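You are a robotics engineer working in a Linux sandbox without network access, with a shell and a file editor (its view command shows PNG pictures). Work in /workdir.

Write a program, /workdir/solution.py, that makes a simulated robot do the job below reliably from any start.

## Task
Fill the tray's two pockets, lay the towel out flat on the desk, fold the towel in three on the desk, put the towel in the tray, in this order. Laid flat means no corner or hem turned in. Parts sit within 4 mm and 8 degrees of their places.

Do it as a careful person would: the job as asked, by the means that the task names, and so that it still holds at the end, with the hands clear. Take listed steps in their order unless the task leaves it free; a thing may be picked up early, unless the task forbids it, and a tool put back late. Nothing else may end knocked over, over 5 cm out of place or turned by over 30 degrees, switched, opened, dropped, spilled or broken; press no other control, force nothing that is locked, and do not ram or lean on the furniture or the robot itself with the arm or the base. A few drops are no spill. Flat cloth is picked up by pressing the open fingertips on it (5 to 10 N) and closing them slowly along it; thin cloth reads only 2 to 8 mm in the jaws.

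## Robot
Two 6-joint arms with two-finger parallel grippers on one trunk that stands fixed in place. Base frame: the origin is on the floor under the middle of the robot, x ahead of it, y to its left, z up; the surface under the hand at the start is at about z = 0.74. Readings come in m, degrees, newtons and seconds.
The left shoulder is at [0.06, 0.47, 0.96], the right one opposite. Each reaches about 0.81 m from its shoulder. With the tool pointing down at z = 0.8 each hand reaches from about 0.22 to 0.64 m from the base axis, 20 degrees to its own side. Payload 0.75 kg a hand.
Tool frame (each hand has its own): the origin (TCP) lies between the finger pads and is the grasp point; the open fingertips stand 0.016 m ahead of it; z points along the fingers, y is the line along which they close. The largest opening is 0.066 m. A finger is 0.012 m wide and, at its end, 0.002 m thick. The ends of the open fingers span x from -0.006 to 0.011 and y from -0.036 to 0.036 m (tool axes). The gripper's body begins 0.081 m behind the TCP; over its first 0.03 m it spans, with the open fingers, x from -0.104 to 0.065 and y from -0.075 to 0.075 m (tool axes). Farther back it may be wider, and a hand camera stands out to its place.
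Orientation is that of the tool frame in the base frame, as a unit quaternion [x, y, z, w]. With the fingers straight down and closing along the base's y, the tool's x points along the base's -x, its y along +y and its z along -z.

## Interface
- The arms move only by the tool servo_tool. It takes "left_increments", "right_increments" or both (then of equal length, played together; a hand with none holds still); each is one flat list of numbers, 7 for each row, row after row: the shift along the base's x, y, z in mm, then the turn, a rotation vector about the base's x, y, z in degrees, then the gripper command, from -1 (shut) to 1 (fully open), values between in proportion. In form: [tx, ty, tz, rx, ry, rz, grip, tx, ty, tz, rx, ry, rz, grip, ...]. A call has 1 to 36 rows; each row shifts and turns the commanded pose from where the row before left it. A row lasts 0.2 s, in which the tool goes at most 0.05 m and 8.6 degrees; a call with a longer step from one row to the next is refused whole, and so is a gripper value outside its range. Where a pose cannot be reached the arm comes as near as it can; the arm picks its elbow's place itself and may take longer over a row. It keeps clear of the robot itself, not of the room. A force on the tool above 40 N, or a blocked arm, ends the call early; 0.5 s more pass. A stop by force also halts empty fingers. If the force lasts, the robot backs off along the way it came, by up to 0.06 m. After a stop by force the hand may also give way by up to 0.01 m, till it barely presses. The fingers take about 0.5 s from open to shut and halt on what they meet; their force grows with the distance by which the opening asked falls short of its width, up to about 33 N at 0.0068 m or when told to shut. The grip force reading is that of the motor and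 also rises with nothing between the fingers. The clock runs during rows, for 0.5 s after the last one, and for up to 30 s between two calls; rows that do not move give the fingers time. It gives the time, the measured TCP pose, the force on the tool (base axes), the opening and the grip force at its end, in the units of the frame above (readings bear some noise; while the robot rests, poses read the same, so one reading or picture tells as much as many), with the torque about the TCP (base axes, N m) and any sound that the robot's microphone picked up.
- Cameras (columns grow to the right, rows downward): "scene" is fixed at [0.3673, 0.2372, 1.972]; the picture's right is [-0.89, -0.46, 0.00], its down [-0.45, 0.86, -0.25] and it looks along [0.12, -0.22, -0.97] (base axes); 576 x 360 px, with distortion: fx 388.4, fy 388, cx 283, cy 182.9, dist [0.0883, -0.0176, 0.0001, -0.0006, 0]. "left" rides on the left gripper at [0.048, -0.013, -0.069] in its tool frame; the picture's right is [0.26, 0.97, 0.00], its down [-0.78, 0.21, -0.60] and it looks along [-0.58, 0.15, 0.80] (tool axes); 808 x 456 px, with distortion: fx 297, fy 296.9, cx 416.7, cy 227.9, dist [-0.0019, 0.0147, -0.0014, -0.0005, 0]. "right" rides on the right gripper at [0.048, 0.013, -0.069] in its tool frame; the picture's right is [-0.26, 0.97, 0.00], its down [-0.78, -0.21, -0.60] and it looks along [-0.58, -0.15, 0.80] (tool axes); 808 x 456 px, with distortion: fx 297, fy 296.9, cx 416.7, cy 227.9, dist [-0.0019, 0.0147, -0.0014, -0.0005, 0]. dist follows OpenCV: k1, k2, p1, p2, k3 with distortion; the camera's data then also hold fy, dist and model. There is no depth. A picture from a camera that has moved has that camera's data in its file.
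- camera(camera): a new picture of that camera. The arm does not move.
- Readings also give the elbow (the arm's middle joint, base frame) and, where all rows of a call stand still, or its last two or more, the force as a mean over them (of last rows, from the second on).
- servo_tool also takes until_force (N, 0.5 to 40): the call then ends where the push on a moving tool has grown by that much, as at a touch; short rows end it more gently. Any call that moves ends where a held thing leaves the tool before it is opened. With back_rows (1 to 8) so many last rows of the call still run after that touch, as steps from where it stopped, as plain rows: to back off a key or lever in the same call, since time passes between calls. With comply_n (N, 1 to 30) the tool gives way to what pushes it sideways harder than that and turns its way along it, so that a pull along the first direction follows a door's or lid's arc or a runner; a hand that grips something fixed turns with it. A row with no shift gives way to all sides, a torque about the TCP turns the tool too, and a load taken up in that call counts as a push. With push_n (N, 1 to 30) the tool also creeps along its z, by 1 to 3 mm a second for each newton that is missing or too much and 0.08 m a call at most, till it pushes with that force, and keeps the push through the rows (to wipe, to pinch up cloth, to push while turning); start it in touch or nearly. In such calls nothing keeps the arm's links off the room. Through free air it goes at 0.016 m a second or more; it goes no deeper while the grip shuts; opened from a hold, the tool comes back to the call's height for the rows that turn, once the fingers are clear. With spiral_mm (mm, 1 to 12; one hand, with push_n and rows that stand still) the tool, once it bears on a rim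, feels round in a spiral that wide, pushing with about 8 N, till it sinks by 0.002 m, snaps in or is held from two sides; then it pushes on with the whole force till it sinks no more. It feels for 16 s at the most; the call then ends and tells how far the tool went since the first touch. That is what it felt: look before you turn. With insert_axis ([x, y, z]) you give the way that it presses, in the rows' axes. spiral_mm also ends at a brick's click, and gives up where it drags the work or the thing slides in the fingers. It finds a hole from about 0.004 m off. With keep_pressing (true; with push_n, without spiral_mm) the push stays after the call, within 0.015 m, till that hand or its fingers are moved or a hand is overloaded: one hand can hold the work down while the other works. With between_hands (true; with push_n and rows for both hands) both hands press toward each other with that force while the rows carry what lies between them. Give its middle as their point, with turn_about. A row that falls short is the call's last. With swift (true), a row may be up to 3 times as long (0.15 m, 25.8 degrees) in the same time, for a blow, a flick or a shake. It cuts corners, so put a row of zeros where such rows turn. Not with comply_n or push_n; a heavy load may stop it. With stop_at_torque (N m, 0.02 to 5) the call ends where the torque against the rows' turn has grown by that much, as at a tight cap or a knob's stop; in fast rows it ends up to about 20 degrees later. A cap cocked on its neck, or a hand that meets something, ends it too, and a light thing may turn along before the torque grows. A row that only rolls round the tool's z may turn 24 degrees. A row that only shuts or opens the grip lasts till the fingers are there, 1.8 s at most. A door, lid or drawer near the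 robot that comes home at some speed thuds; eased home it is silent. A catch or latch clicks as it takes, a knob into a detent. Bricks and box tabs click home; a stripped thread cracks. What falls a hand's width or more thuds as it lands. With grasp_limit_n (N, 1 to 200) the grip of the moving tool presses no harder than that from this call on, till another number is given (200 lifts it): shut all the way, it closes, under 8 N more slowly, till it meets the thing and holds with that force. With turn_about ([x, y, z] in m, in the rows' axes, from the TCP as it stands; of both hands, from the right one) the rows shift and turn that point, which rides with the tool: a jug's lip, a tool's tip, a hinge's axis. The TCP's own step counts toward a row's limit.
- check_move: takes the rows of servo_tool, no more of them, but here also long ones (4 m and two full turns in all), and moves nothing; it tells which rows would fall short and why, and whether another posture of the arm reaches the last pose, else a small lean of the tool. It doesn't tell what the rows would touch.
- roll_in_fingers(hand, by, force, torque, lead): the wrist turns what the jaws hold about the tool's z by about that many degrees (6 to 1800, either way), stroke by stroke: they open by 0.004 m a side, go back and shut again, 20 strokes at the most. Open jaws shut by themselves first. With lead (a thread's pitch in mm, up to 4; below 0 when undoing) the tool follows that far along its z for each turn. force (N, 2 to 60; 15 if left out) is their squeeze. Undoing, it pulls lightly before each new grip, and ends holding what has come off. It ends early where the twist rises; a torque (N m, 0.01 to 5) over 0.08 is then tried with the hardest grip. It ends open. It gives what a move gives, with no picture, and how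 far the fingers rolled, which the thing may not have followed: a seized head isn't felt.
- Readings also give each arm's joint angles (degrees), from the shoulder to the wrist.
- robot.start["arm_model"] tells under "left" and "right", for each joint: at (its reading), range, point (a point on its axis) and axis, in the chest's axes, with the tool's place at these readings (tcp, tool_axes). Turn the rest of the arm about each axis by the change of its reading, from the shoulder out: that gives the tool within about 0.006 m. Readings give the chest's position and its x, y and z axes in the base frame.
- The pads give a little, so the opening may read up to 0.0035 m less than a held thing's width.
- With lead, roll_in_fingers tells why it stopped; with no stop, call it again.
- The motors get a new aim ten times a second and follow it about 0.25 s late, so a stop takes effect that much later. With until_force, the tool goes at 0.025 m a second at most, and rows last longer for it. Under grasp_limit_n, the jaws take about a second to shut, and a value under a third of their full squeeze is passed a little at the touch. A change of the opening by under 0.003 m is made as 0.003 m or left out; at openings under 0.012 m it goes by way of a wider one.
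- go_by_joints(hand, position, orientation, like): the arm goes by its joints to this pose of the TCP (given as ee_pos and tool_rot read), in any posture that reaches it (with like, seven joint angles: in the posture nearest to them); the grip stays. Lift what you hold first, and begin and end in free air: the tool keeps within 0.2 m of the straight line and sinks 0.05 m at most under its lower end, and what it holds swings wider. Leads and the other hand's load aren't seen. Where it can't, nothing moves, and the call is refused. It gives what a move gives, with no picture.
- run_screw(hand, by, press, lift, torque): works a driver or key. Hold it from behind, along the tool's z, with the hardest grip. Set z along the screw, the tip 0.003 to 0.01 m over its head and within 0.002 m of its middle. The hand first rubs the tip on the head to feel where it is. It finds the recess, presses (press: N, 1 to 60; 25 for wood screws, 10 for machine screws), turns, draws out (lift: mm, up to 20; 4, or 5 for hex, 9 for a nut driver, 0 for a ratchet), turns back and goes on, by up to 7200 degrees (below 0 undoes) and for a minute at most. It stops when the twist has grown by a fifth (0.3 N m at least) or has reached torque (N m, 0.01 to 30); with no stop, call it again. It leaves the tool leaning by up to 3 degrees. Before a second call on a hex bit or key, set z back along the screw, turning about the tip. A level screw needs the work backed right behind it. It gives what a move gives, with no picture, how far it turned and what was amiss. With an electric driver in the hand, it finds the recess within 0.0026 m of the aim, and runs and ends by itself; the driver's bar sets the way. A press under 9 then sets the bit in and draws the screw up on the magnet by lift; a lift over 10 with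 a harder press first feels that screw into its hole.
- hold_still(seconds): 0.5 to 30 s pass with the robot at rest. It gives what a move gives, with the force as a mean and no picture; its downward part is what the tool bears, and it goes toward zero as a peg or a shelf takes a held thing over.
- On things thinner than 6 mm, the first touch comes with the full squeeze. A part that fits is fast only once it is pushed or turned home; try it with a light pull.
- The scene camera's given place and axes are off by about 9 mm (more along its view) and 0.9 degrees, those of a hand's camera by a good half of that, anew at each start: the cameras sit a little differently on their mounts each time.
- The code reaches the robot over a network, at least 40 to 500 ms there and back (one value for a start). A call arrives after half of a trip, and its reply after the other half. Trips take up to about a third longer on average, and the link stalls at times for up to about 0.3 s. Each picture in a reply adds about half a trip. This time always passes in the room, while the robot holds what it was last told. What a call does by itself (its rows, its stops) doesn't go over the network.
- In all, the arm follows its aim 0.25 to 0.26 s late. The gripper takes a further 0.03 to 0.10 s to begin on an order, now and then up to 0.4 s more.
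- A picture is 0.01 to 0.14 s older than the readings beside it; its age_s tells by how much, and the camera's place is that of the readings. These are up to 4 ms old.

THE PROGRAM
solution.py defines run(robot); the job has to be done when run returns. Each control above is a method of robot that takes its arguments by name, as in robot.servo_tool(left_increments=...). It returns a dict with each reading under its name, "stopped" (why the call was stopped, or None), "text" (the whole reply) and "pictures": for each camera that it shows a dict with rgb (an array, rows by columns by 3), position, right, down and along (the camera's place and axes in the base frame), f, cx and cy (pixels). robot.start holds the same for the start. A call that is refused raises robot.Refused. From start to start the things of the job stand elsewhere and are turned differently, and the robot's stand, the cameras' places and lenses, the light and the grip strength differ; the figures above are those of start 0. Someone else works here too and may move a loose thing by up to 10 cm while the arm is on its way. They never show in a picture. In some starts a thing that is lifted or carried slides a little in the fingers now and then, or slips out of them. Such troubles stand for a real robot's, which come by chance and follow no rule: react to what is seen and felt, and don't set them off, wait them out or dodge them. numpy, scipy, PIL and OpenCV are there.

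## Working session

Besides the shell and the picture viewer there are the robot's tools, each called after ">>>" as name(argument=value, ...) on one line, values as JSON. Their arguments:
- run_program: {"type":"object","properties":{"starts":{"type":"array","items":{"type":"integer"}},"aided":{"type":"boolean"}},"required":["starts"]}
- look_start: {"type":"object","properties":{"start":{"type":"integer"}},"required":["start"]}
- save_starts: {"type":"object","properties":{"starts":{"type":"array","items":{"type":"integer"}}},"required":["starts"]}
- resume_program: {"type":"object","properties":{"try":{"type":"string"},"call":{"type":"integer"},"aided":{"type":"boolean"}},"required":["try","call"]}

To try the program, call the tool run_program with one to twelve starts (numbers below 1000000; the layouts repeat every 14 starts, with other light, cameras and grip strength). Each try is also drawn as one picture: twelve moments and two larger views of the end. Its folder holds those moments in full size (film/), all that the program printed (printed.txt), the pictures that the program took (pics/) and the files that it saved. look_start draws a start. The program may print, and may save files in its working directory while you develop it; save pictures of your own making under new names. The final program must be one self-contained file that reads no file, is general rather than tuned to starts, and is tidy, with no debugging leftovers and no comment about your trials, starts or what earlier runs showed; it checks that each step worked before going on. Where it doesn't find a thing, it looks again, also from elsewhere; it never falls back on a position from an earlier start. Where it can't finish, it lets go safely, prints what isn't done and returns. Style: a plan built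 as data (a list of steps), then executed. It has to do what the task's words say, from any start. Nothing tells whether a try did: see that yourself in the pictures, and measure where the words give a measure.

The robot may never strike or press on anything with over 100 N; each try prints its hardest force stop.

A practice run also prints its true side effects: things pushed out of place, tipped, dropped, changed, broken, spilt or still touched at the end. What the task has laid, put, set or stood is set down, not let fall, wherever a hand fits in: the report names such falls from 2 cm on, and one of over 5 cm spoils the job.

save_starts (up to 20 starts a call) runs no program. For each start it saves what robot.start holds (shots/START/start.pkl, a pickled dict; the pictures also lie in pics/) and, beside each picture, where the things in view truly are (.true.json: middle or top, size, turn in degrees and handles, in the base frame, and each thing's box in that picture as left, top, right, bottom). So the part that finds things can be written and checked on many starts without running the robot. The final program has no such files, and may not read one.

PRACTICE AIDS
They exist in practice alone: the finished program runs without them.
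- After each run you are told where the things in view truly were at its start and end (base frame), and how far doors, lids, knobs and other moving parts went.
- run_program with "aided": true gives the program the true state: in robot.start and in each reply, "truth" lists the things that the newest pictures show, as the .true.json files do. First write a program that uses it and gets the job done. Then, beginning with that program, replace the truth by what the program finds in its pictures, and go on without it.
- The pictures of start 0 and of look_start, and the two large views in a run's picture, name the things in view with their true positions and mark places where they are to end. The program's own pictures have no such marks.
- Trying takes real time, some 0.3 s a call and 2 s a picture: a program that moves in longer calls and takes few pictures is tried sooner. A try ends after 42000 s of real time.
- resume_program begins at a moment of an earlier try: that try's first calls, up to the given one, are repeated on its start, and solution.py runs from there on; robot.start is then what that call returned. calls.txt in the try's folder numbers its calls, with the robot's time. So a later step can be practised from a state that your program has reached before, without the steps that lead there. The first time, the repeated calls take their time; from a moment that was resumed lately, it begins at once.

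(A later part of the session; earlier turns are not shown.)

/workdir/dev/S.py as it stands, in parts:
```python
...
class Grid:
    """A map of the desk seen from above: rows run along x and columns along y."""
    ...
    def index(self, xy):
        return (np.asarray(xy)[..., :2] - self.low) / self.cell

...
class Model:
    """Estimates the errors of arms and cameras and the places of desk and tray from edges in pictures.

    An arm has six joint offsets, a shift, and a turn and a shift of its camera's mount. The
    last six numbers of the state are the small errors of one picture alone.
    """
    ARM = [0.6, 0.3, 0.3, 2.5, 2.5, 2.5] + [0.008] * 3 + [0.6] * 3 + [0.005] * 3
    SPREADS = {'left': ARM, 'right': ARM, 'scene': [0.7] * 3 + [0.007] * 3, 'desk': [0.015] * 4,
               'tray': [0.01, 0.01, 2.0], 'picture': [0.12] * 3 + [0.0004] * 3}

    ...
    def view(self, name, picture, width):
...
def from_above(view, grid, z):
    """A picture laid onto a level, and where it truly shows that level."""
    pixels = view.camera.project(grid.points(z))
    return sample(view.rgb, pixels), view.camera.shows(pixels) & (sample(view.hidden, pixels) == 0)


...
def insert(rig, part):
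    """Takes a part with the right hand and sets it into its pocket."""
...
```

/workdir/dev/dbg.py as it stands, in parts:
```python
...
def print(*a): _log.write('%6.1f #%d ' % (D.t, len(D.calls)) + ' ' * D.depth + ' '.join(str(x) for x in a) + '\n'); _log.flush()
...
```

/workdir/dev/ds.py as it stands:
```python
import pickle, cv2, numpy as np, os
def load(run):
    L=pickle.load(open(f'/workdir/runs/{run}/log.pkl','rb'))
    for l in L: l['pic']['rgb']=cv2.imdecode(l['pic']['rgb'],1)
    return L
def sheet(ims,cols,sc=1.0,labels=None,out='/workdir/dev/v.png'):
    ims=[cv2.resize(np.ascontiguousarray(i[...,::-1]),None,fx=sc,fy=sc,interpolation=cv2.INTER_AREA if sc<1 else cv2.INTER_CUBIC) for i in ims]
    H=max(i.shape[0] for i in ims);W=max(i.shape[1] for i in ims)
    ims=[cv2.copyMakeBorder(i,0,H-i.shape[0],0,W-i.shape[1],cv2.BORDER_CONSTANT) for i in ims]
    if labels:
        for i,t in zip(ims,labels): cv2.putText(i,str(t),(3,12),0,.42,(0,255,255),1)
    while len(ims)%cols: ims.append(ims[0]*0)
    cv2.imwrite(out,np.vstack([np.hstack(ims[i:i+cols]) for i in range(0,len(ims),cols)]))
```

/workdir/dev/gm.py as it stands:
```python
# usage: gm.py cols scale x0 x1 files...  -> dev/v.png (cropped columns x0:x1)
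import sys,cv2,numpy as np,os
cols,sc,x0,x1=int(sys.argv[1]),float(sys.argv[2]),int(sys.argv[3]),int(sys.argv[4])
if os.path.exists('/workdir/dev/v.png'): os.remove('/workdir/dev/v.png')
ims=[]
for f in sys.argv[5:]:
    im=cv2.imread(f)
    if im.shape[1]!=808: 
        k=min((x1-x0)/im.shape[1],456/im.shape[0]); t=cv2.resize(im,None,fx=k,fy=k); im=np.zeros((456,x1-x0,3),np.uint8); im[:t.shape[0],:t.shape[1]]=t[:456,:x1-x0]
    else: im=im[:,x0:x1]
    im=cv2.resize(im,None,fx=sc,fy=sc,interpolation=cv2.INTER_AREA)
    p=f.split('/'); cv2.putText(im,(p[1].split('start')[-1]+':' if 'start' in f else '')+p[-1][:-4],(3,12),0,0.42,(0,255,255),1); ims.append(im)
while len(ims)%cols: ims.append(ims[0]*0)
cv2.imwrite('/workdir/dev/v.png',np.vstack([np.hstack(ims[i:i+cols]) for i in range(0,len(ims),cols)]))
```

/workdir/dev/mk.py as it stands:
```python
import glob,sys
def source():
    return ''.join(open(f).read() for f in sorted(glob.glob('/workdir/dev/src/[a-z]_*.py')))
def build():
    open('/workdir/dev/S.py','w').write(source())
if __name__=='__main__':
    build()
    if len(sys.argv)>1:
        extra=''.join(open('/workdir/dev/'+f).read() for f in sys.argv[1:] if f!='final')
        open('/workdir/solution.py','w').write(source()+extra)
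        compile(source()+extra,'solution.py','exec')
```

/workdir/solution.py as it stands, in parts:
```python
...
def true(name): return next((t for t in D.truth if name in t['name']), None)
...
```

```bash
cd /workdir; for s in 2 3 4 6 7 8 9; do echo == $s; grep -E "VAR|open|FAIL" runs/008_start$s/log.txt | cut -c1-150; done; ls runs/008_start4/pics/*.png | xargs -n1 basename | tr '\n' ' '
```

```text
== 2
VAR (0.02, 0.0, 1.0)
tail t 19.1 open 0.29 top 0.956 [[0.336, -0.016, 0.762], [0.51, 0.162, 0.769], [0.547, 0.297, 0.948], [0.52, 0.307, 0.743]] sides [0.249 0.227 0.207 0
diag t 34.7 open 0.19 top 1.02 [[0.273, -0.202, 1.003], [0.31, -0.073, 0.783], [0.304, 0.203, 0.998], [0.288, 0.132, 0.808]] sides [0.258 0.35  0.203 
laid t 41.7 open 0.56 top 0.798 [[0.644, -0.216, 0.754], [0.406, -0.091, 0.743], [0.601, 0.212, 0.791], [0.41, 0.116, 0.743]] sides [0.269 0.364 0.219
sheet t 54.3 open 0.12 top 1.166 [[0.264, -0.106, 0.776], [0.266, 0.17, 0.802], [0.251, 0.092, 1.161], [0.232, -0.097, 1.151]] sides [0.277 0.368 0.19
flat1 t 62.8 open 0.92 top 0.769 [[0.316, -0.115, 0.743], [0.325, 0.164, 0.743], [0.69, 0.155, 0.758], [0.731, -0.091, 0.75]] sides [0.279 0.365 0.25 
sheet2 t 75.3 open 0.14 top 1.153 [[0.69, 0.206, 0.929], [0.702, 0.149, 1.143], [0.764, 0.241, 0.775], [0.675, 0.043, 0.743]] sides [0.222 0.384 0.219
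FAIL right lost
== 3
VAR (0.025, 0.5, 0.0)
tail t 24.2 open 0.28 top 0.97 [[0.413, 0.085, 0.743], [0.447, 0.148, 0.75], [0.559, 0.287, 0.939], [0.456, 0.255, 0.751]] sides [0.072 0.26  0.217 0.
diag t 40.0 open 0.23 top 1.023 [[0.287, -0.196, 0.998], [0.241, -0.028, 0.789], [0.311, 0.194, 0.991], [0.312, 0.166, 0.833]] sides [0.272 0.308 0.16
laid t 47.4 open 0.49 top 0.814 [[0.629, -0.174, 0.743], [0.381, -0.052, 0.743], [0.613, 0.203, 0.783], [0.453, 0.134, 0.743]] sides [0.276 0.347 0.17
sheet t 64.5 open 0.16 top 1.173 [[0.25, -0.073, 0.838], [0.108, -0.102, 1.051], [0.255, 0.073, 1.155], [0.241, 0.182, 0.942]] sides [0.258 0.251 0.24
FAIL right lost
== 4
VAR (0.02, 0.0, 1.0)
tail t 18.9 open 0.29 top 0.963 [[0.418, 0.035, 0.743], [0.463, 0.092, 0.748], [0.546, 0.306, 0.934], [0.457, 0.225, 0.775]] sides [0.073 0.295 0.199 
diag t 30.6 open 0.3 top 1.016 [[0.277, -0.186, 1.005], [0.332, -0.131, 0.959], [0.309, 0.218, 0.99], [0.205, 0.153, 0.832]] sides [0.09  0.351 0.2   
laid t 37.5 open 0.51 top 0.808 [[0.627, -0.2, 0.747], [0.652, -0.124, 0.743], [0.598, 0.226, 0.78], [0.396, 0.117, 0.743]] sides [0.08  0.356 0.232 0
sheet t 53.6 open 0.08 top 1.167 [[0.171, 0.132, 0.728], [0.226, 0.076, 0.783], [0.26, 0.099, 1.144], [0.199, 0.095, 0.96]] sides [0.096 0.363 0.194 0
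FAIL right lost
== 6
VAR corner
tail t 21.1 open 0.36 top 0.976 [[0.372, 0.039, 0.746], [0.454, 0.099, 0.749], [0.548, 0.296, 0.944], [0.473, 0.377, 0.75]] sides [0.102 0.293 0.223 0
diag t 38.3 open 0.29 top 1.023 [[0.286, -0.19, 1.007], [0.339, -0.111, 0.953], [0.312, 0.208, 0.992], [0.284, 0.159, 0.802]] sides [0.109 0.323 0.198
laid t 46.8 open 0.47 top 0.818 [[0.622, -0.199, 0.752], [0.604, -0.116, 0.743], [0.602, 0.211, 0.789], [0.393, 0.132, 0.743]] sides [0.085 0.33  0.22
sheet t 61.6 open 0.1 top 1.169 [[0.254, -0.09, 0.79], [0.202, 0.167, 0.83], [0.261, 0.092, 1.154], [0.236, -0.093, 1.151]] sides [0.265 0.338 0.187 0
flat1 t 76.5 open 0.73 top 0.777 [[0.374, -0.097, 0.743], [0.379, 0.18, 0.743], [0.654, 0.161, 0.755], [0.677, -0.097, 0.755]] sides [0.277 0.276 0.25
sheet2 t 97.0 open 0.12 top 1.172 [[0.687, -0.116, 1.143], [0.692, 0.12, 1.136], [0.694, 0.12, 0.769], [0.707, -0.154, 0.797]] sides [0.236 0.367 0.27
flat2 t 106.8 open 0.99 top 0.751 [[0.26, -0.126, 0.743], [0.262, 0.144, 0.744], [0.677, 0.132, 0.743], [0.667, -0.147, 0.75]] sides [0.27  0.415 0.27
pulled t 124.6 open 0.73 top 0.928 [[0.23, -0.122, 0.905], [0.234, 0.137, 0.907], [0.545, 0.145, 0.743], [0.547, -0.133, 0.75]] sides [0.259 0.352 0.2
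fold1 t 137.7 open 0.61 top 0.759 [[0.463, -0.125, 0.754], [0.461, 0.147, 0.75], [0.545, 0.145, 0.743], [0.547, -0.133, 0.75]] sides [0.272 0.084 0.27
fold2 t 158.4 open 0.33 top 0.776 [[0.377, -0.127, 0.754], [0.369, 0.146, 0.754], [0.273, 0.142, 0.743], [0.269, -0.133, 0.745]] sides [0.273 0.097 0.
carry t 171.0 open 0.09 top 1.077 [[0.359, -0.099, 1.057], [0.353, -0.046, 0.785], [0.309, -0.078, 0.798], [0.278, -0.104, 1.069]] sides [0.277 0.056 
end t 189.8 open 0.33 top 0.79 [[0.364, -0.318, 0.767], [0.575, -0.271, 0.748], [0.584, -0.388, 0.748], [0.317, -0.401, 0.772]] sides [0.217 0.117 0.2
== 7
VAR (0.035, 0.5, 1.0)
tail t 18.8 open 0.37 top 0.953 [[0.319, 0.004, 0.743], [0.435, 0.146, 0.743], [0.552, 0.298, 0.953], [0.539, 0.339, 0.743]] sides [0.183 0.284 0.214 
diag t 34.5 open 0.17 top 1.014 [[0.28, -0.194, 0.998], [0.273, -0.075, 0.782], [0.313, 0.211, 1.003], [0.309, 0.154, 0.805]] sides [0.247 0.364 0.206
laid t 41.6 open 0.55 top 0.802 [[0.611, -0.208, 0.757], [0.388, -0.082, 0.743], [0.606, 0.215, 0.802], [0.405, 0.146, 0.744]] sides [0.257 0.373 0.22
sheet t 54.6 open 0.16 top 1.177 [[0.276, -0.156, 0.81], [0.241, 0.098, 0.781], [0.254, 0.1, 1.17], [0.236, -0.09, 1.149]] sides [0.258 0.389 0.192 0.
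flat1 t 68.7 open 0.97 top 0.76 [[0.339, -0.152, 0.745], [0.327, 0.128, 0.744], [0.731, 0.157, 0.743], [0.747, -0.094, 0.758]] sides [0.28  0.405 0.25
sheet2 t 81.3 open 0.12 top 1.16 [[0.702, -0.121, 1.147], [0.697, 0.138, 1.138], [0.686, 0.119, 0.754], [0.719, -0.15, 0.784]] sides [0.259 0.385 0.27
flat2 t 90.3 open 1.0 top 0.751 [[0.255, -0.13, 0.743], [0.255, 0.144, 0.743], [0.671, 0.148, 0.743], [0.666, -0.128, 0.75]] sides [0.274 0.416 0.276 
pulled t 101.0 open 0.75 top 0.922 [[0.241, -0.129, 0.908], [0.241, 0.15, 0.907], [0.547, 0.151, 0.743], [0.544, -0.124, 0.75]] sides [0.279 0.347 0.2
fold1 t 109.0 open 0.65 top 0.761 [[0.429, -0.125, 0.761], [0.429, 0.148, 0.756], [0.547, 0.151, 0.743], [0.544, -0.124, 0.75]] sides [0.273 0.119 0.2
fold2 t 126.1 open 0.34 top 0.774 [[0.37, -0.126, 0.754], [0.364, 0.148, 0.755], [0.26, 0.154, 0.747], [0.254, -0.121, 0.743]] sides [0.274 0.104 0.27
carry t 137.0 open 0.1 top 1.079 [[0.345, -0.083, 1.067], [0.379, -0.048, 0.799], [0.28, -0.061, 0.805], [0.288, -0.122, 1.056]] sides [0.272 0.1   0.
end t 148.8 open 0.28 top 0.801 [[0.277, -0.308, 0.768], [0.528, -0.299, 0.748], [0.448, -0.395, 0.748], [0.268, -0.423, 0.773]] sides [0.252 0.125 0.
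== 8
VAR (0.025, 0.5, 0.0)
tail t 19.9 open 0.39 top 0.961 [[0.38, 0.023, 0.743], [0.458, 0.135, 0.743], [0.55, 0.297, 0.949], [0.517, 0.329, 0.743]] sides [0.136 0.278 0.211 0.
diag t 32.1 open 0.22 top 1.02 [[0.28, -0.189, 1.007], [0.308, -0.116, 0.896], [0.31, 0.206, 1.0], [0.282, 0.146, 0.797]] sides [0.136 0.338 0.214 0.3
laid t 39.1 open 0.51 top 0.809 [[0.595, -0.2, 0.744], [0.534, -0.115, 0.743], [0.608, 0.211, 0.794], [0.389, 0.123, 0.744]] sides [0.105 0.338 0.241 
sheet t 61.8 open 0.14 top 1.166 [[0.25, -0.107, 0.782], [0.238, 0.135, 0.791], [0.257, 0.092, 1.16], [0.232, -0.095, 1.154]] sides [0.242 0.372 0.189
flat1 t 75.4 open 0.91 top 0.777 [[0.317, -0.108, 0.745], [0.344, 0.169, 0.744], [0.719, 0.152, 0.752], [0.732, -0.096, 0.749]] sides [0.278 0.375 0.2
sheet2 t 95.0 open 0.1 top 1.161 [[0.697, -0.129, 1.148], [0.691, 0.14, 1.147], [0.717, 0.099, 0.743], [0.708, -0.168, 0.777]] sides [0.269 0.407 0.26
flat2 t 104.2 open 1.0 top 0.751 [[0.253, -0.131, 0.743], [0.268, 0.146, 0.743], [0.685, 0.119, 0.743], [0.665, -0.159, 0.749]] sides [0.277 0.418 0.2
pulled t 122.2 open 0.88 top 0.918 [[0.166, -0.043, 0.743], [0.242, 0.148, 0.918], [0.6, 0.181, 0.743], [0.58, -0.096, 0.749]] sides [0.27  0.4   0.27
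FAIL right lost
== 9
VAR (0.02, 0.0, 1.0)
tail t 23.9 open 0.29 top 0.98 [[0.394, 0.071, 0.744], [0.462, 0.169, 0.743], [0.55, 0.296, 0.948], [0.552, 0.292, 0.757]] sides [0.119 0.257 0.191 0.
diag t 35.6 open 0.22 top 1.028 [[0.292, -0.19, 1.006], [0.318, -0.075, 0.86], [0.311, 0.205, 0.997], [0.274, 0.162, 0.809]] sides [0.188 0.312 0.196 
laid t 42.5 open 0.42 top 0.82 [[0.601, -0.192, 0.744], [0.479, -0.084, 0.745], [0.604, 0.213, 0.791], [0.397, 0.145, 0.743]] sides [0.163 0.325 0.223
sheet t 60.8 open 0.16 top 1.179 [[0.275, -0.101, 0.806], [0.209, 0.117, 0.821], [0.256, 0.087, 1.157], [0.232, -0.096, 1.152]] sides [0.228 0.341 0.1
flat1 t 69.8 open 0.82 top 0.77 [[0.346, -0.098, 0.749], [0.376, 0.173, 0.743], [0.691, 0.166, 0.761], [0.679, -0.102, 0.751]] sides [0.273 0.316 0.26
sheet2 t 82.2 open 0.13 top 1.148 [[0.697, -0.107, 1.143], [0.691, 0.133, 1.146], [0.76, 0.128, 0.743], [0.691, -0.135, 0.759]] sides [0.24  0.409 0.2
flat2 t 90.8 open 1.0 top 0.749 [[0.271, -0.127, 0.749], [0.269, 0.149, 0.743], [0.686, 0.155, 0.743], [0.682, -0.124, 0.747]] sides [0.276 0.417 0.27
pulled t 100.6 open 0.79 top 0.918 [[0.246, -0.131, 0.914], [0.238, 0.139, 0.918], [0.566, 0.152, 0.743], [0.564, -0.125, 0.748]] sides [0.27  0.372 0
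fold1 t 108.7 open 0.65 top 0.759 [[0.454, -0.12, 0.753], [0.438, 0.147, 0.75], [0.566, 0.152, 0.743], [0.564, -0.125, 0.748]] sides [0.267 0.128 0.27
fold2 t 124.8 open 0.34 top 0.774 [[0.38, -0.12, 0.761], [0.384, 0.15, 0.754], [0.285, 0.15, 0.744], [0.279, -0.123, 0.745]] sides [0.27  0.1   0.273 
carry t 135.6 open 0.13 top 1.083 [[0.371, -0.084, 1.063], [0.397, 0.0, 0.813], [0.309, -0.042, 0.8], [0.313, -0.121, 1.034]] sides [0.265 0.098 0.247
end t 147.4 open 0.33 top 0.803 [[0.318, -0.313, 0.783], [0.546, -0.307, 0.748], [0.574, -0.39, 0.748], [0.313, -0.425, 0.775]] sides [0.231 0.088 0.2
000_left.png 000_right.png 000_scene.png 011_right.png 012_scene.png 019_scene.png 024_right.png 025_scene.png 032_scene.png 
```

```bash
cd /workdir; ls runs/008_start7/pics/*.png | xargs -n1 basename | tr '\n' ' '; python3 dev/gm.py 5 0.6 130 690 $(ls runs/008_start7/pics/*.png | tail -n +3)
```

```text
000_left.png 000_right.png 000_scene.png 011_right.png 012_scene.png 019_scene.png 024_right.png 025_scene.png 032_scene.png 037_left.png 038_right.png 039_scene.png 042_left.png 043_right.png 046_left.png 047_right.png 049_scene.png 051_left.png 055_left.png 056_right.png 057_scene.png 060_left.png 061_right.png 064_left.png 065_right.png 067_scene.png 069_left.png 073_left.png 074_right.png 075_scene.png 078_left.png 079_right.png 082_left.png 083_right.png 085_left.png 089_left.png 090_right.png 091_scene.png 094_right.png 097_right.png 099_left.png 100_scene.png 103_left.png 107_right.png 108_scene.png 
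```

View /workdir/dev/v.png

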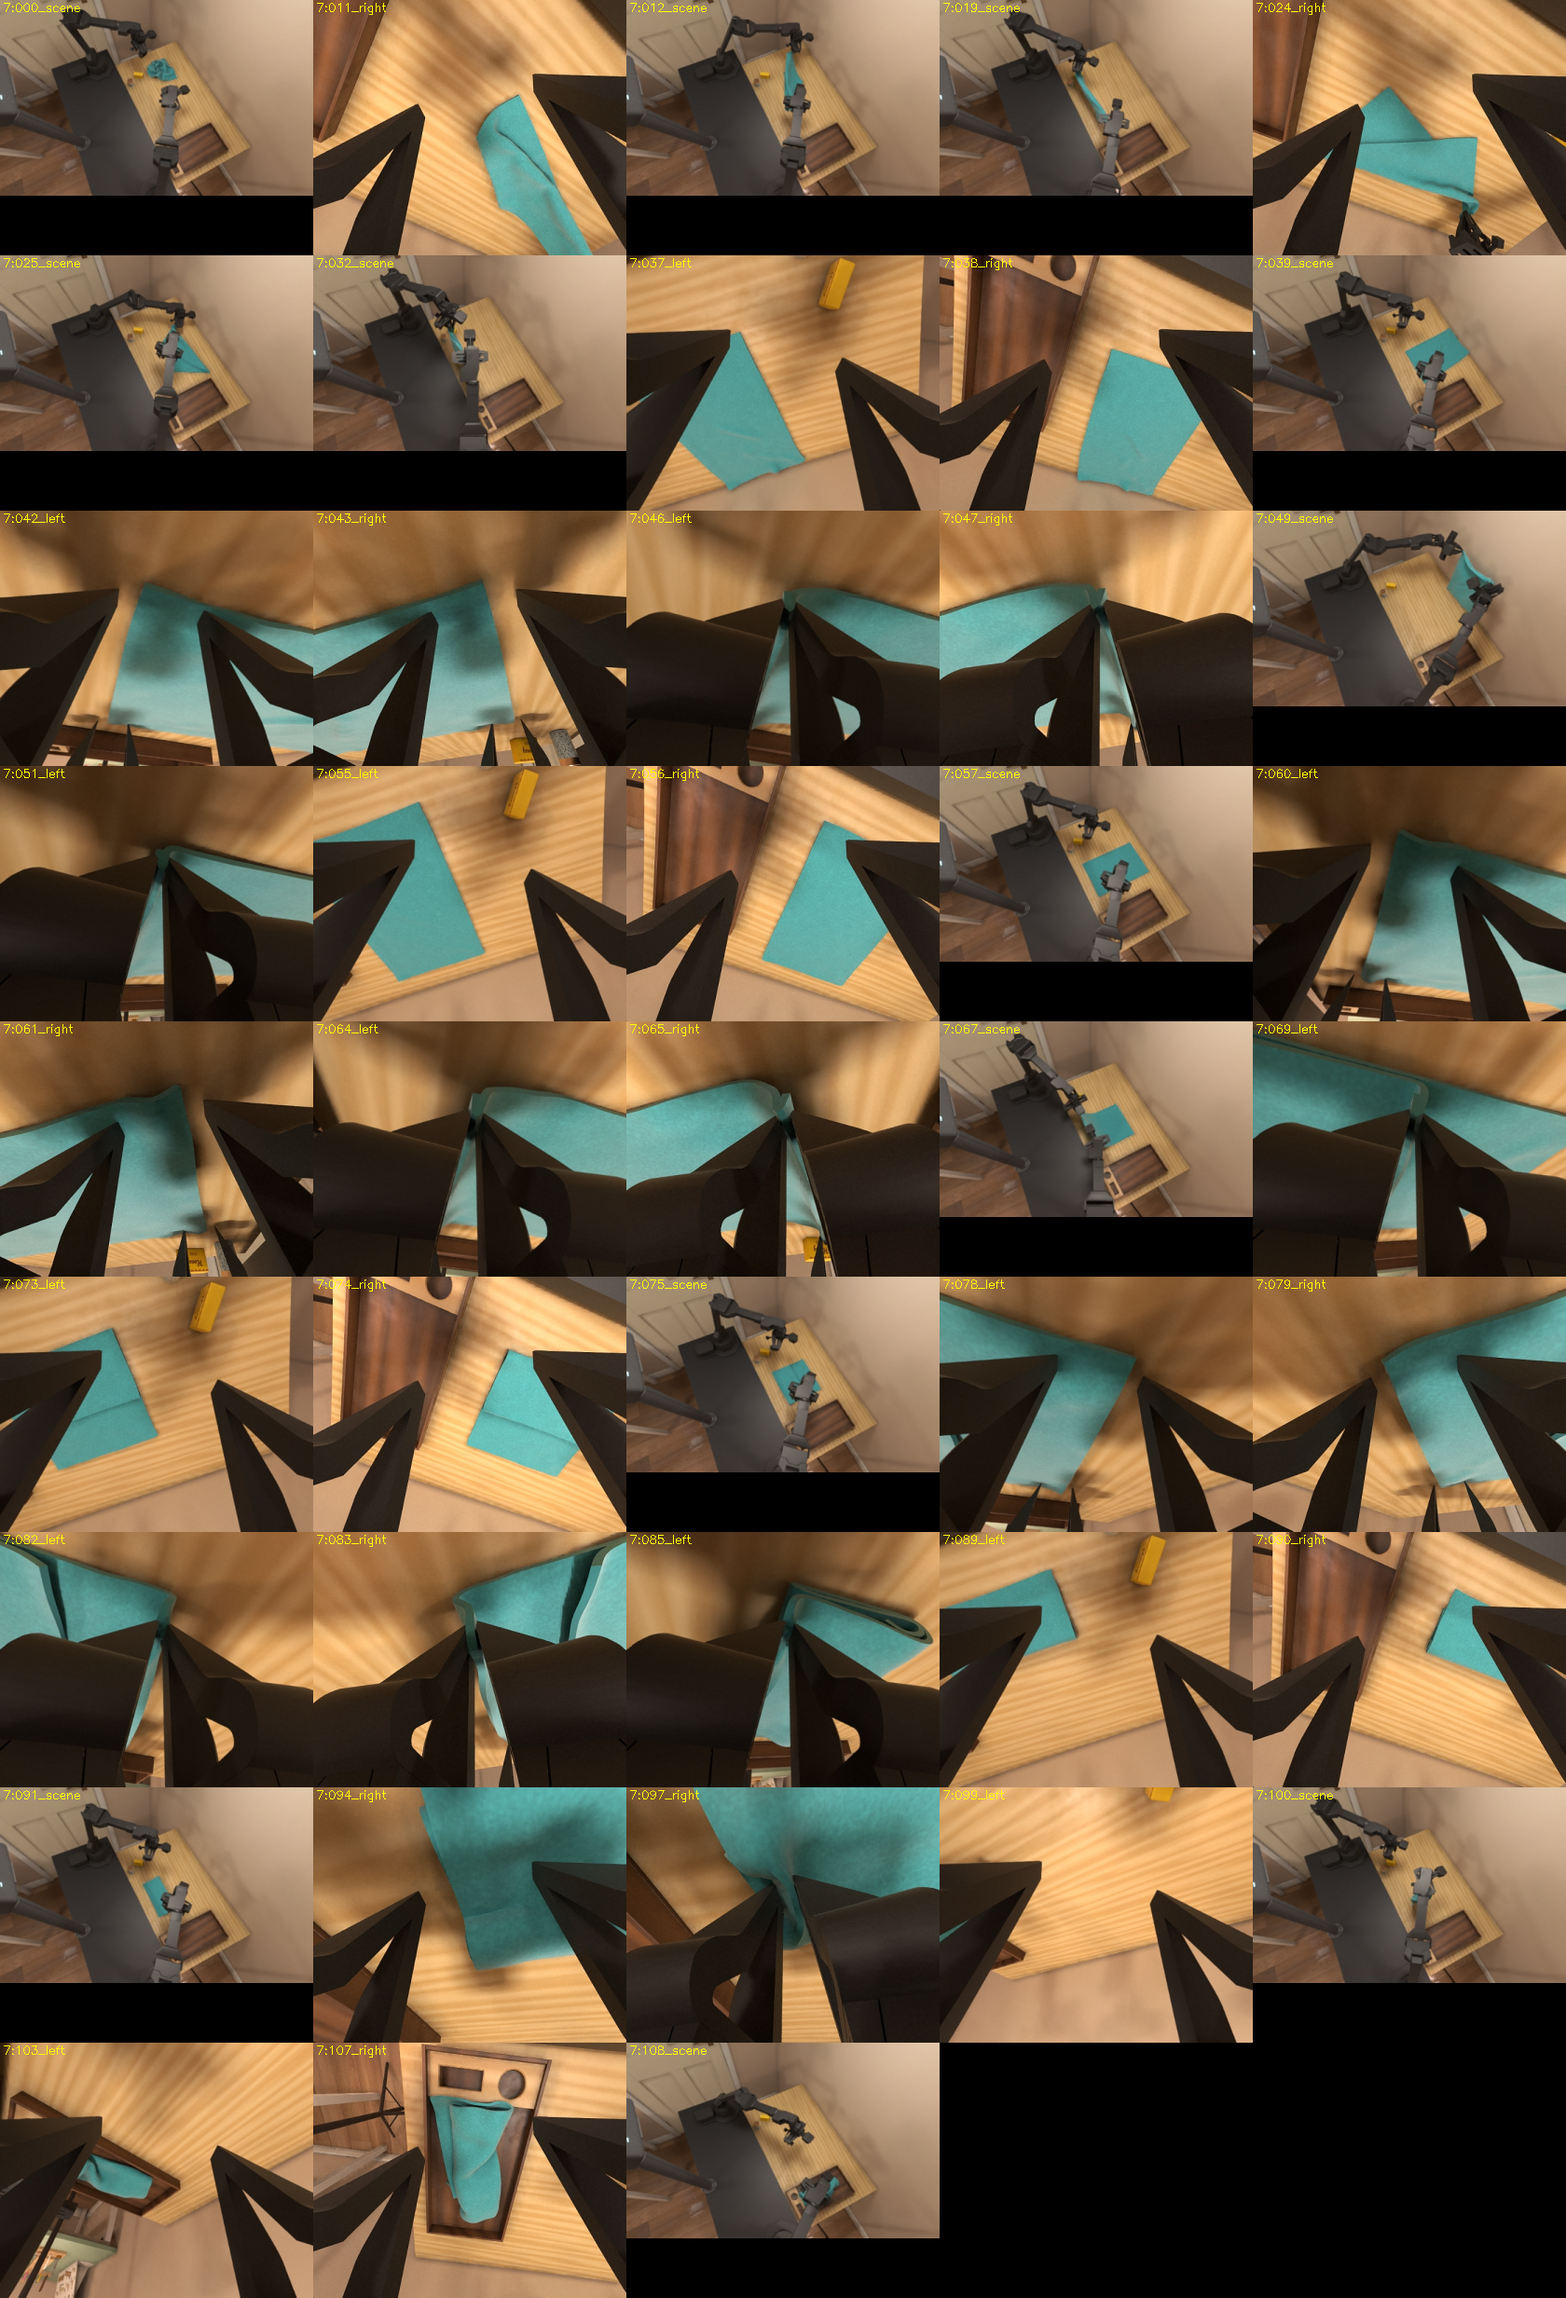

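```bash
cd /workdir; python3 - <<'E'
import cv2,numpy as np
def crop(f,x0,y0,x1,y1,k): return cv2.resize(cv2.imread(f)[y0:y1,x0:x1],None,fx=k,fy=k,interpolation=cv2.INTER_CUBIC)
import glob
ims=[]
for s in (6,7,8,9):
    fs=sorted(glob.glob(f'runs/008_start{s}/pics/*_right.png'))
    print([f[-13:-10] for f in fs])
E
python3 dev/gm.py 2 1.3 200 700 runs/008_start7/pics/056_right.png runs/008_start7/pics/079_right.png runs/008_start7/pics/090_right.png runs/008_start7/pics/107_right.png
```

```text
['000', '011', '024', '039', '044', '048', '058', '063', '067', '076', '081', '085', '092', '096', '098', '109']
['000', '011', '024', '038', '043', '047', '056', '061', '065', '074', '079', '083', '090', '094', '097', '107']
['000', '011', '024', '038', '043', '047', '056', '061', '065']
['000', '011', '024', '039', '044', '048', '057', '062', '066', '075', '080', '084', '091', '095', '098', '108']
```

View /workdir/dev/v.png

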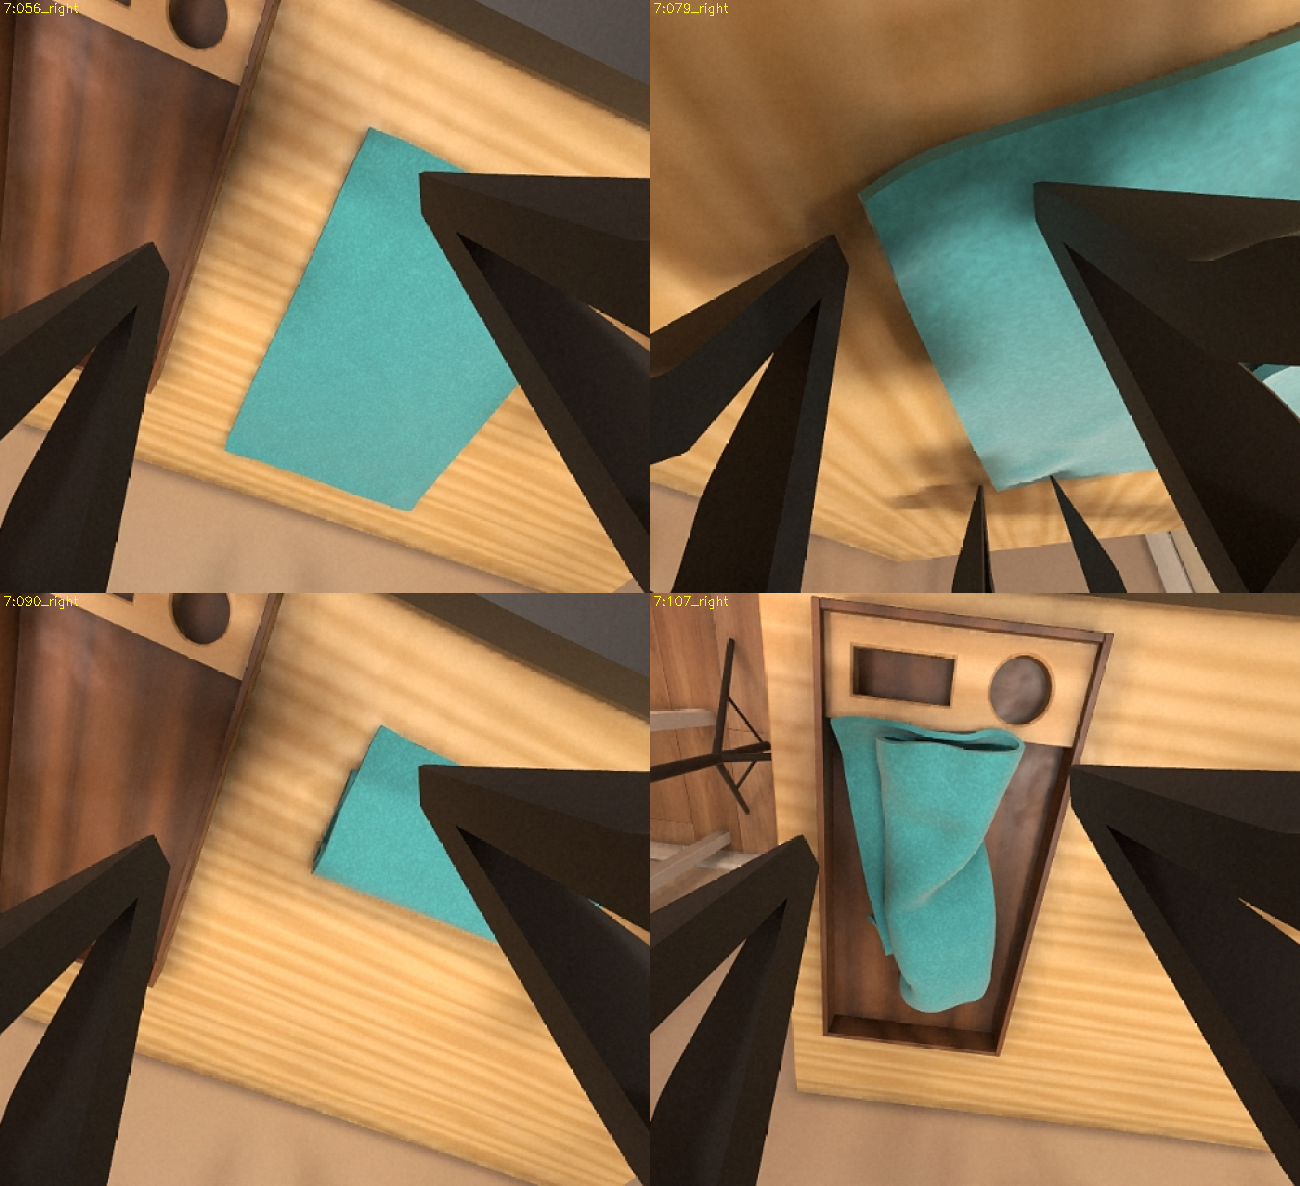

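```bash
cd /workdir; sed -n '/^def thing/,/^def perp/p' runs/008_start7/solution.py; grep -E "pressed|shut|pose " runs/008_start7/log.txt | cut -c1-190; python3 - <<'E'
import json
for s in range(14):
    t=json.load(open(f'shots/{s}/pics/000_scene.true.json'))['things']
    w=[x for x in t if x['name']=='towel'][0]; d=[x for x in t if x['name']=='desk'][0]
    print(s,d['top'][:2],w['centre'],w['top_z'],w['own_corners'])
E
```

```text
def thing(truth, name):
    for t in truth:
        if t['name'] == name: return t
import os, random, traceback
_log = open('log.txt', 'w')
def print(*a): _log.write(' '.join(str(x) for x in a) + '\n'); _log.flush()
ZT = 0.758
def towel(g, tag, cam='scene'):
    g.tag = tag
    if type(g.robot).__name__ == 'Mock': return g.robot.fake(tag)
    if cam: g.look(cam)
    t = thing(g.r['truth'], 'towel') if not cam else thing(g.truth, 'towel')
    if t is None: g.look('scene'); t = thing(g.truth, 'towel')
    oc = np.array(t['own_corners'])
    print(tag, 't', g.r['time'], 'open', t['lies_open'], 'top', t['top_z'], oc.round(3).tolist(), 'sides', np.linalg.norm(oc - np.roll(oc, -1, 0), axis=1).round(3))
    return oc, np.array(t['centre'])
def air(h, p, yaw=None, lim=0.565, mint=0, toward=None):
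    p = np.asarray(p, float); a = azim(h, p) if toward is None else toward
    for t in range(mint, 110):
        R = down(a if yaw is None else yaw, t, a)
        if np.linalg.norm(p - L3*R[:, 2] - SH[h]) < lim: break
    else: print('  unreachable', h, p); R = down(a if yaw is None else yaw, 85, a)
    return p, R
def flat_pose(h, p, close, mint=0):
    p = np.asarray(p, float); best = None
    want = deg(np.arctan2(close[1], close[0])) - 90; az = azim(h, p)
    for d in range(-180, 181, 5):
        yaw = want + d; off = min(abs(d), 180 - abs(d)); rel = (yaw - az + 180) % 360 - 180
        if abs(rel) > 110: continue
        for t in range(mint, 41, 2):
            R = down(yaw, t)
            if all(np.linalg.norm(p + [0, 0, dz] - L3*R[:, 2] - SH[h]) < 0.585 for dz in (0, 0.04)):
                c = off + 0.5*t + 0.1*abs(rel)
                if best is None or c < best[0]: best = (c, R, az + rel, t)
                break
    if best is None: best = (0, down(az, 40), az, 40)
    print('   pose', h, p, 'yaw', round(best[2]), 'tilt', best[3])
    return best[1]
def tip_pose(xy, R, z):
    return np.array([xy[0], xy[1], z]) - R @ [0.0025, 0, 0.016]
def pinch(g, spec, width=1.0, shots=False, rows=6, press=0.007, shift=None, z=0.74, mint=0):
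    Rs = {h: flat_pose(h, [*xy[:2], ZT], c, mint) for h, (xy, c) in spec.items()}
    P = {h: tip_pose(spec[h][0], Rs[h], z) for h in spec}
    g.go(**{h: [(P[h] + [0, 0, 0.05], Rs[h], width)] for h in spec}, step=0.05)
    g.go(**{h: [(P[h] + [0, 0, 0.012],), (P[h] - [0, 0, 0.005],)] for h in spec}, step=0.02)
    for h in spec: g.say('  pressed', h)
    if shots:
        for h in spec: g.look(h)
    Q = {h: np.array([*g.cmd[h][0][:2], g.pose(h)[0][2] - press]) for h in spec}
    sh = {h: (shift[h] if shift else 0) for h in spec}
    g.go(**{h: [(Q[h],), (Q[h] + sh[h], None, -1), (None,), (Q[h] + sh[h] + [0, 0, 0.045],)] for h in spec}, n=[1, rows, 2, 2])
    for h in spec: g.say('  shut', h)
    if shots:
        for h in spec: g.look(h)
def perp(d): return np.array([-d[1], d[0], 0])
   pose left [0.5616 0.1952 0.758 ] yaw -56 tilt 0
  pressed t 5.3 left [0.5637, 0.1962, 0.7585] cmd [0.563  0.1931 0.751 ] F [-3.7, 2.3, 12.3] w 0.066 0.1 q [28.3, 60.1, 0.0, 49.4, 0.8, 70.4, -27.2]
  shut t 9.0 left [0.5526, 0.1959, 0.7731] cmd [0.563  0.1931 0.7965] F [0.0, -1.2, -3.5] w 0.008 16.6 q [28.8, 58.8, 0.0, 49.1, 0.7, 74.8, -27.4]
   pose right [0.3283 0.0158 0.758 ] yaw 52 tilt 0
  pressed t 21.9 right [0.3315, 0.016, 0.7602] cmd [0.3299 0.0177 0.751 ] F [-0.5, -0.5, 5.2] w 0.066 0.1 q [60.4, 55.4, 0.0, 58.5, 1.3, 65.7, 8.3]
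  shut t 30.8 right [0.3278, 0.0086, 0.7844] cmd [0.3299 0.0177 0.7982] F [1.7, 2.5, -4.2] w 0.0041 24.0 q [60.4, 53.0, 0.0, 58.3, 1.2, 70.5, 8.3]
   pose right [0.4256 0.1383 0.758 ] yaw 55 tilt 40
  pressed t 45.4 right [0.4258, 0.1308, 0.7619] cmd [0.4208 0.1315 0.7489] F [-5.5, -11.2, 10.0] w 0.0659 0.4 q [59.2, 65.3, 0.0, 47.9, -4.7, 26.2, 7.5]
  shut t 50.1 right [0.4226, 0.1238, 0.7815] cmd [0.4208 0.1315 0.7999] F [7.6, 11.9, -3.7] w 0.0043 24.5 q [59.2, 62.1, 0.0, 49.4, -4.0, 30.4, 7.5]
   pose left [0.3379 0.1135 0.758 ] yaw -88 tilt 12
   pose right [ 0.3486 -0.1366  0.758 ] yaw 92 tilt 12
  pressed t 73.4 left [0.3423, 0.1146, 0.7617] cmd [0.3378 0.1143 0.7512] F [-2.4, 3.5, 14.9] w 0.0481 0.2 q [47.7, 33.6, 0.0, 103.8, 15.9, 33.6, -52.3]
  pressed t 73.4 right [0.3473, -0.1369, 0.7613] cmd [ 0.3486 -0.1375  0.7512] F [-1.4, -1.0, 6.3] w 0.0484 0.0 q [44.6, 33.0, 0.0, 105.1, 17.7, 36.1, -61.7]
  shut t 76.8 left [0.355, 0.1192, 0.7867] cmd [0.3626 0.1154 0.7997] F [-0.1, -1.6, -3.4] w 0.0041 18.2 q [46.0, 32.0, 0.0, 100.0, 13.9, 41.6, -51.9]
  shut t 76.8 right [0.3652, -0.1387, 0.7933] cmd [ 0.3734 -0.1364  0.7993] F [-0.1, 0.8, -4.7] w 0.004 21.2 q [42.7, 30.9, 0.0, 100.3, 15.2, 44.5, -60.7]
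   pose left [0.2652 0.129  0.758 ] yaw -90 tilt 12
   pose right [ 0.2652 -0.115   0.758 ] yaw 90 tilt 12
  pressed t 95.0 left [0.2672, 0.1258, 0.762] cmd [0.2652 0.1299 0.7512] F [-0.4, 0.9, 7.9] w 0.0487 0.0 q [55.6, 26.8, 0.0, 117.9, 16.2, 24.9, -48.2]
  pressed t 95.0 right [0.2675, -0.1135, 0.7613] cmd [ 0.2652 -0.1159  0.7512] F [1.0, 0.3, 3.7] w 0.049 0.0 q [56.6, 28.1, 0.0, 115.3, 15.0, 26.2, -45.4]
  shut t 98.8 left [0.2826, 0.1295, 0.7956] cmd [0.29   0.1299 0.8   ] F [-0.5, -0.4, -4.3] w 0.0042 23.9 q [53.1, 23.1, 0.0, 114.5, 13.5, 34.2, -48.3]
  shut t 98.8 right [0.2824, -0.116, 0.7955] cmd [ 0.29   -0.1159  0.7993] F [-0.7, 0.7, -4.0] w 0.0042 24.1 q [54.3, 24.5, 0.0, 112.0, 12.9, 34.9, -46.0]
   pose left [0.5366 0.1361 0.758 ] yaw -91 tilt 12
   pose right [ 0.5339 -0.1089  0.758 ] yaw 89 tilt 12
  pressed t 113.7 left [0.5351, 0.1319, 0.761] cmd [0.5366 0.137  0.7512] F [-9.3, 4.9, 8.7] w 0.0485 0.3 q [31.6, 56.3, 0.0, 57.6, 13.0, 59.5, -64.9]
  pressed t 113.7 right [0.5321, -0.105, 0.76] cmd [ 0.5339 -0.1098  0.7512] F [0.2, 0.3, 7.5] w 0.0492 0.2 q [34.2, 59.6, 0.0, 51.1, 11.9, 62.2, -59.7]
  shut t 117.6 left [0.5044, 0.1373, 0.7834] cmd [0.5118 0.1373 0.799 ] F [-0.2, -0.5, -4.2] w 0.0041 24.3 q [32.9, 49.5, 0.0, 66.2, 12.6, 60.0, -63.6]
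  shut t 117.6 right [0.5025, -0.1109, 0.7841] cmd [ 0.5092 -0.1095  0.798 ] F [3.6, 2.4, -4.0] w 0.0028 23.7 q [35.4, 52.0, 0.0, 61.2, 11.8, 61.6, -58.8]
   pose right [ 0.3388 -0.114   0.758 ] yaw 0 tilt 0
  pressed t 129.7 right [0.3429, -0.1116, 0.7646] cmd [ 0.3413 -0.114   0.751 ] F [-1.9, -2.8, 11.8] w 0.065 0.0 q [52.4, 37.6, 0.0, 93.5, -2.2, 48.9, 54.2]
  shut t 134.1 right [0.3354, -0.1162, 0.7944] cmd [ 0.3413 -0.114   0.8026] F [1.0, 1.1, -4.5] w 0.0076 21.9 q [52.8, 33.9, 0.0, 93.3, -1.9, 55.0, 54.2]
0 [0.549, -0.04] [0.63, 0.278, 0.761] 0.815 [[0.619, 0.344, 0.743], [0.543, 0.234, 0.743], [0.751, 0.171, 0.743], [0.646, 0.396, 0.76]]
1 [0.499, 0.01] [0.536, 0.324, 0.759] 0.798 [[0.538, 0.388, 0.743], [0.437, 0.311, 0.743], [0.636, 0.196, 0.743], [0.548, 0.436, 0.765]]
2 [0.499, 0.01] [0.55, 0.367, 0.759] 0.799 [[0.528, 0.442, 0.743], [0.452, 0.323, 0.743], [0.695, 0.299, 0.743], [0.498, 0.439, 0.76]]
3 [0.499, 0.01] [0.549, 0.274, 0.759] 0.82 [[0.556, 0.348, 0.743], [0.448, 0.266, 0.743], [0.645, 0.129, 0.743], [0.597, 0.386, 0.757]]
4 [0.499, 0.01] [0.552, 0.306, 0.76] 0.809 [[0.52, 0.36, 0.743], [0.475, 0.242, 0.743], [0.687, 0.297, 0.743], [0.484, 0.371, 0.745]]
5 [0.499, 0.01] [0.555, 0.273, 0.758] 0.794 [[0.51, 0.347, 0.743], [0.471, 0.211, 0.743], [0.709, 0.23, 0.743], [0.507, 0.385, 0.756]]
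6 [0.499, 0.01] [0.549, 0.338, 0.759] 0.808 [[0.559, 0.406, 0.743], [0.448, 0.333, 0.743], [0.635, 0.191, 0.743], [0.592, 0.44, 0.753]]
7 [0.449, 0.01] [0.487, 0.305, 0.76] 0.804 [[0.51, 0.372, 0.743], [0.387, 0.316, 0.743], [0.574, 0.177, 0.743], [0.484, 0.396, 0.76]]
8 [0.449, 0.01] [0.458, 0.356, 0.758] 0.801 [[0.379, 0.374, 0.743], [0.36, 0.32, 0.744], [0.596, 0.259, 0.743], [0.465, 0.484, 0.743]]
9 [0.499, 0.01] [0.533, 0.283, 0.76] 0.81 [[0.529, 0.35, 0.743], [0.438, 0.253, 0.743], [0.641, 0.15, 0.743], [0.583, 0.395, 0.754]]
10 [0.499, 0.01] [0.553, 0.315, 0.76] 0.803 [[0.515, 0.391, 0.743], [0.467, 0.261, 0.743], [0.699, 0.277, 0.744], [0.489, 0.382, 0.757]]
11 [0.499, 0.01] [0.551, 0.338, 0.759] 0.82 [[0.571, 0.421, 0.743], [0.452, 0.333, 0.743], [0.64, 0.188, 0.743], [0.602, 0.444, 0.758]]
12 [0.499, 0.01] [0.478, 0.272, 0.758] 0.793 [[0.472, 0.342, 0.743], [0.384, 0.241, 0.743], [0.595, 0.148, 0.743], [0.504, 0.384, 0.76]]
13 [0.549, -0.04] [0.648, 0.272, 0.759] 0.8 [[0.644, 0.341, 0.743], [0.547, 0.254, 0.743], [0.753, 0.139, 0.743], [0.678, 0.385, 0.743]]
```

```bash
cd /workdir; cat > dev/t8.py <<'E'
import sys,pickle,json,glob; sys.path.insert(0,'/workdir/dev')
import mk; mk.build()
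from S import *
from ds import sheet
ims=[];lab=[]
for s in range(14):
    st=pickle.load(open(f'/workdir/shots/{s}/start.pkl','rb')); m=Model(st)
    w=[x for x in json.load(open(f'/workdir/shots/{s}/pics/000_scene.true.json'))['things'] if x['name']=='towel'][0]
    G=Grid(np.array(w['centre'][:2])-0.17,np.array(w['centre'][:2])+0.17,0.001)
    for n in ('scene','left'):
        v=m.view(n,st['pictures'][n],0.066); rgb,seen=from_above(v,G,0.75)
        im=np.clip(rgb,0,255).astype(np.uint8).copy()
        for k,c in enumerate(w['own_corners']):
            i=G.index(c); cv2.putText(im,'CDAB'[k]+('^' if c[2]>0.752 else ''),(int(i[1])-4,int(i[0])+4),0,.45,(255,0,0),1)
        ims.append(im); lab.append(f'{s} {n} A {w["own_corners"][2][:2]}')
sheet(ims,6,0.75,lab)
E
python3 dev/t8.py
```

```text
(no output)
```

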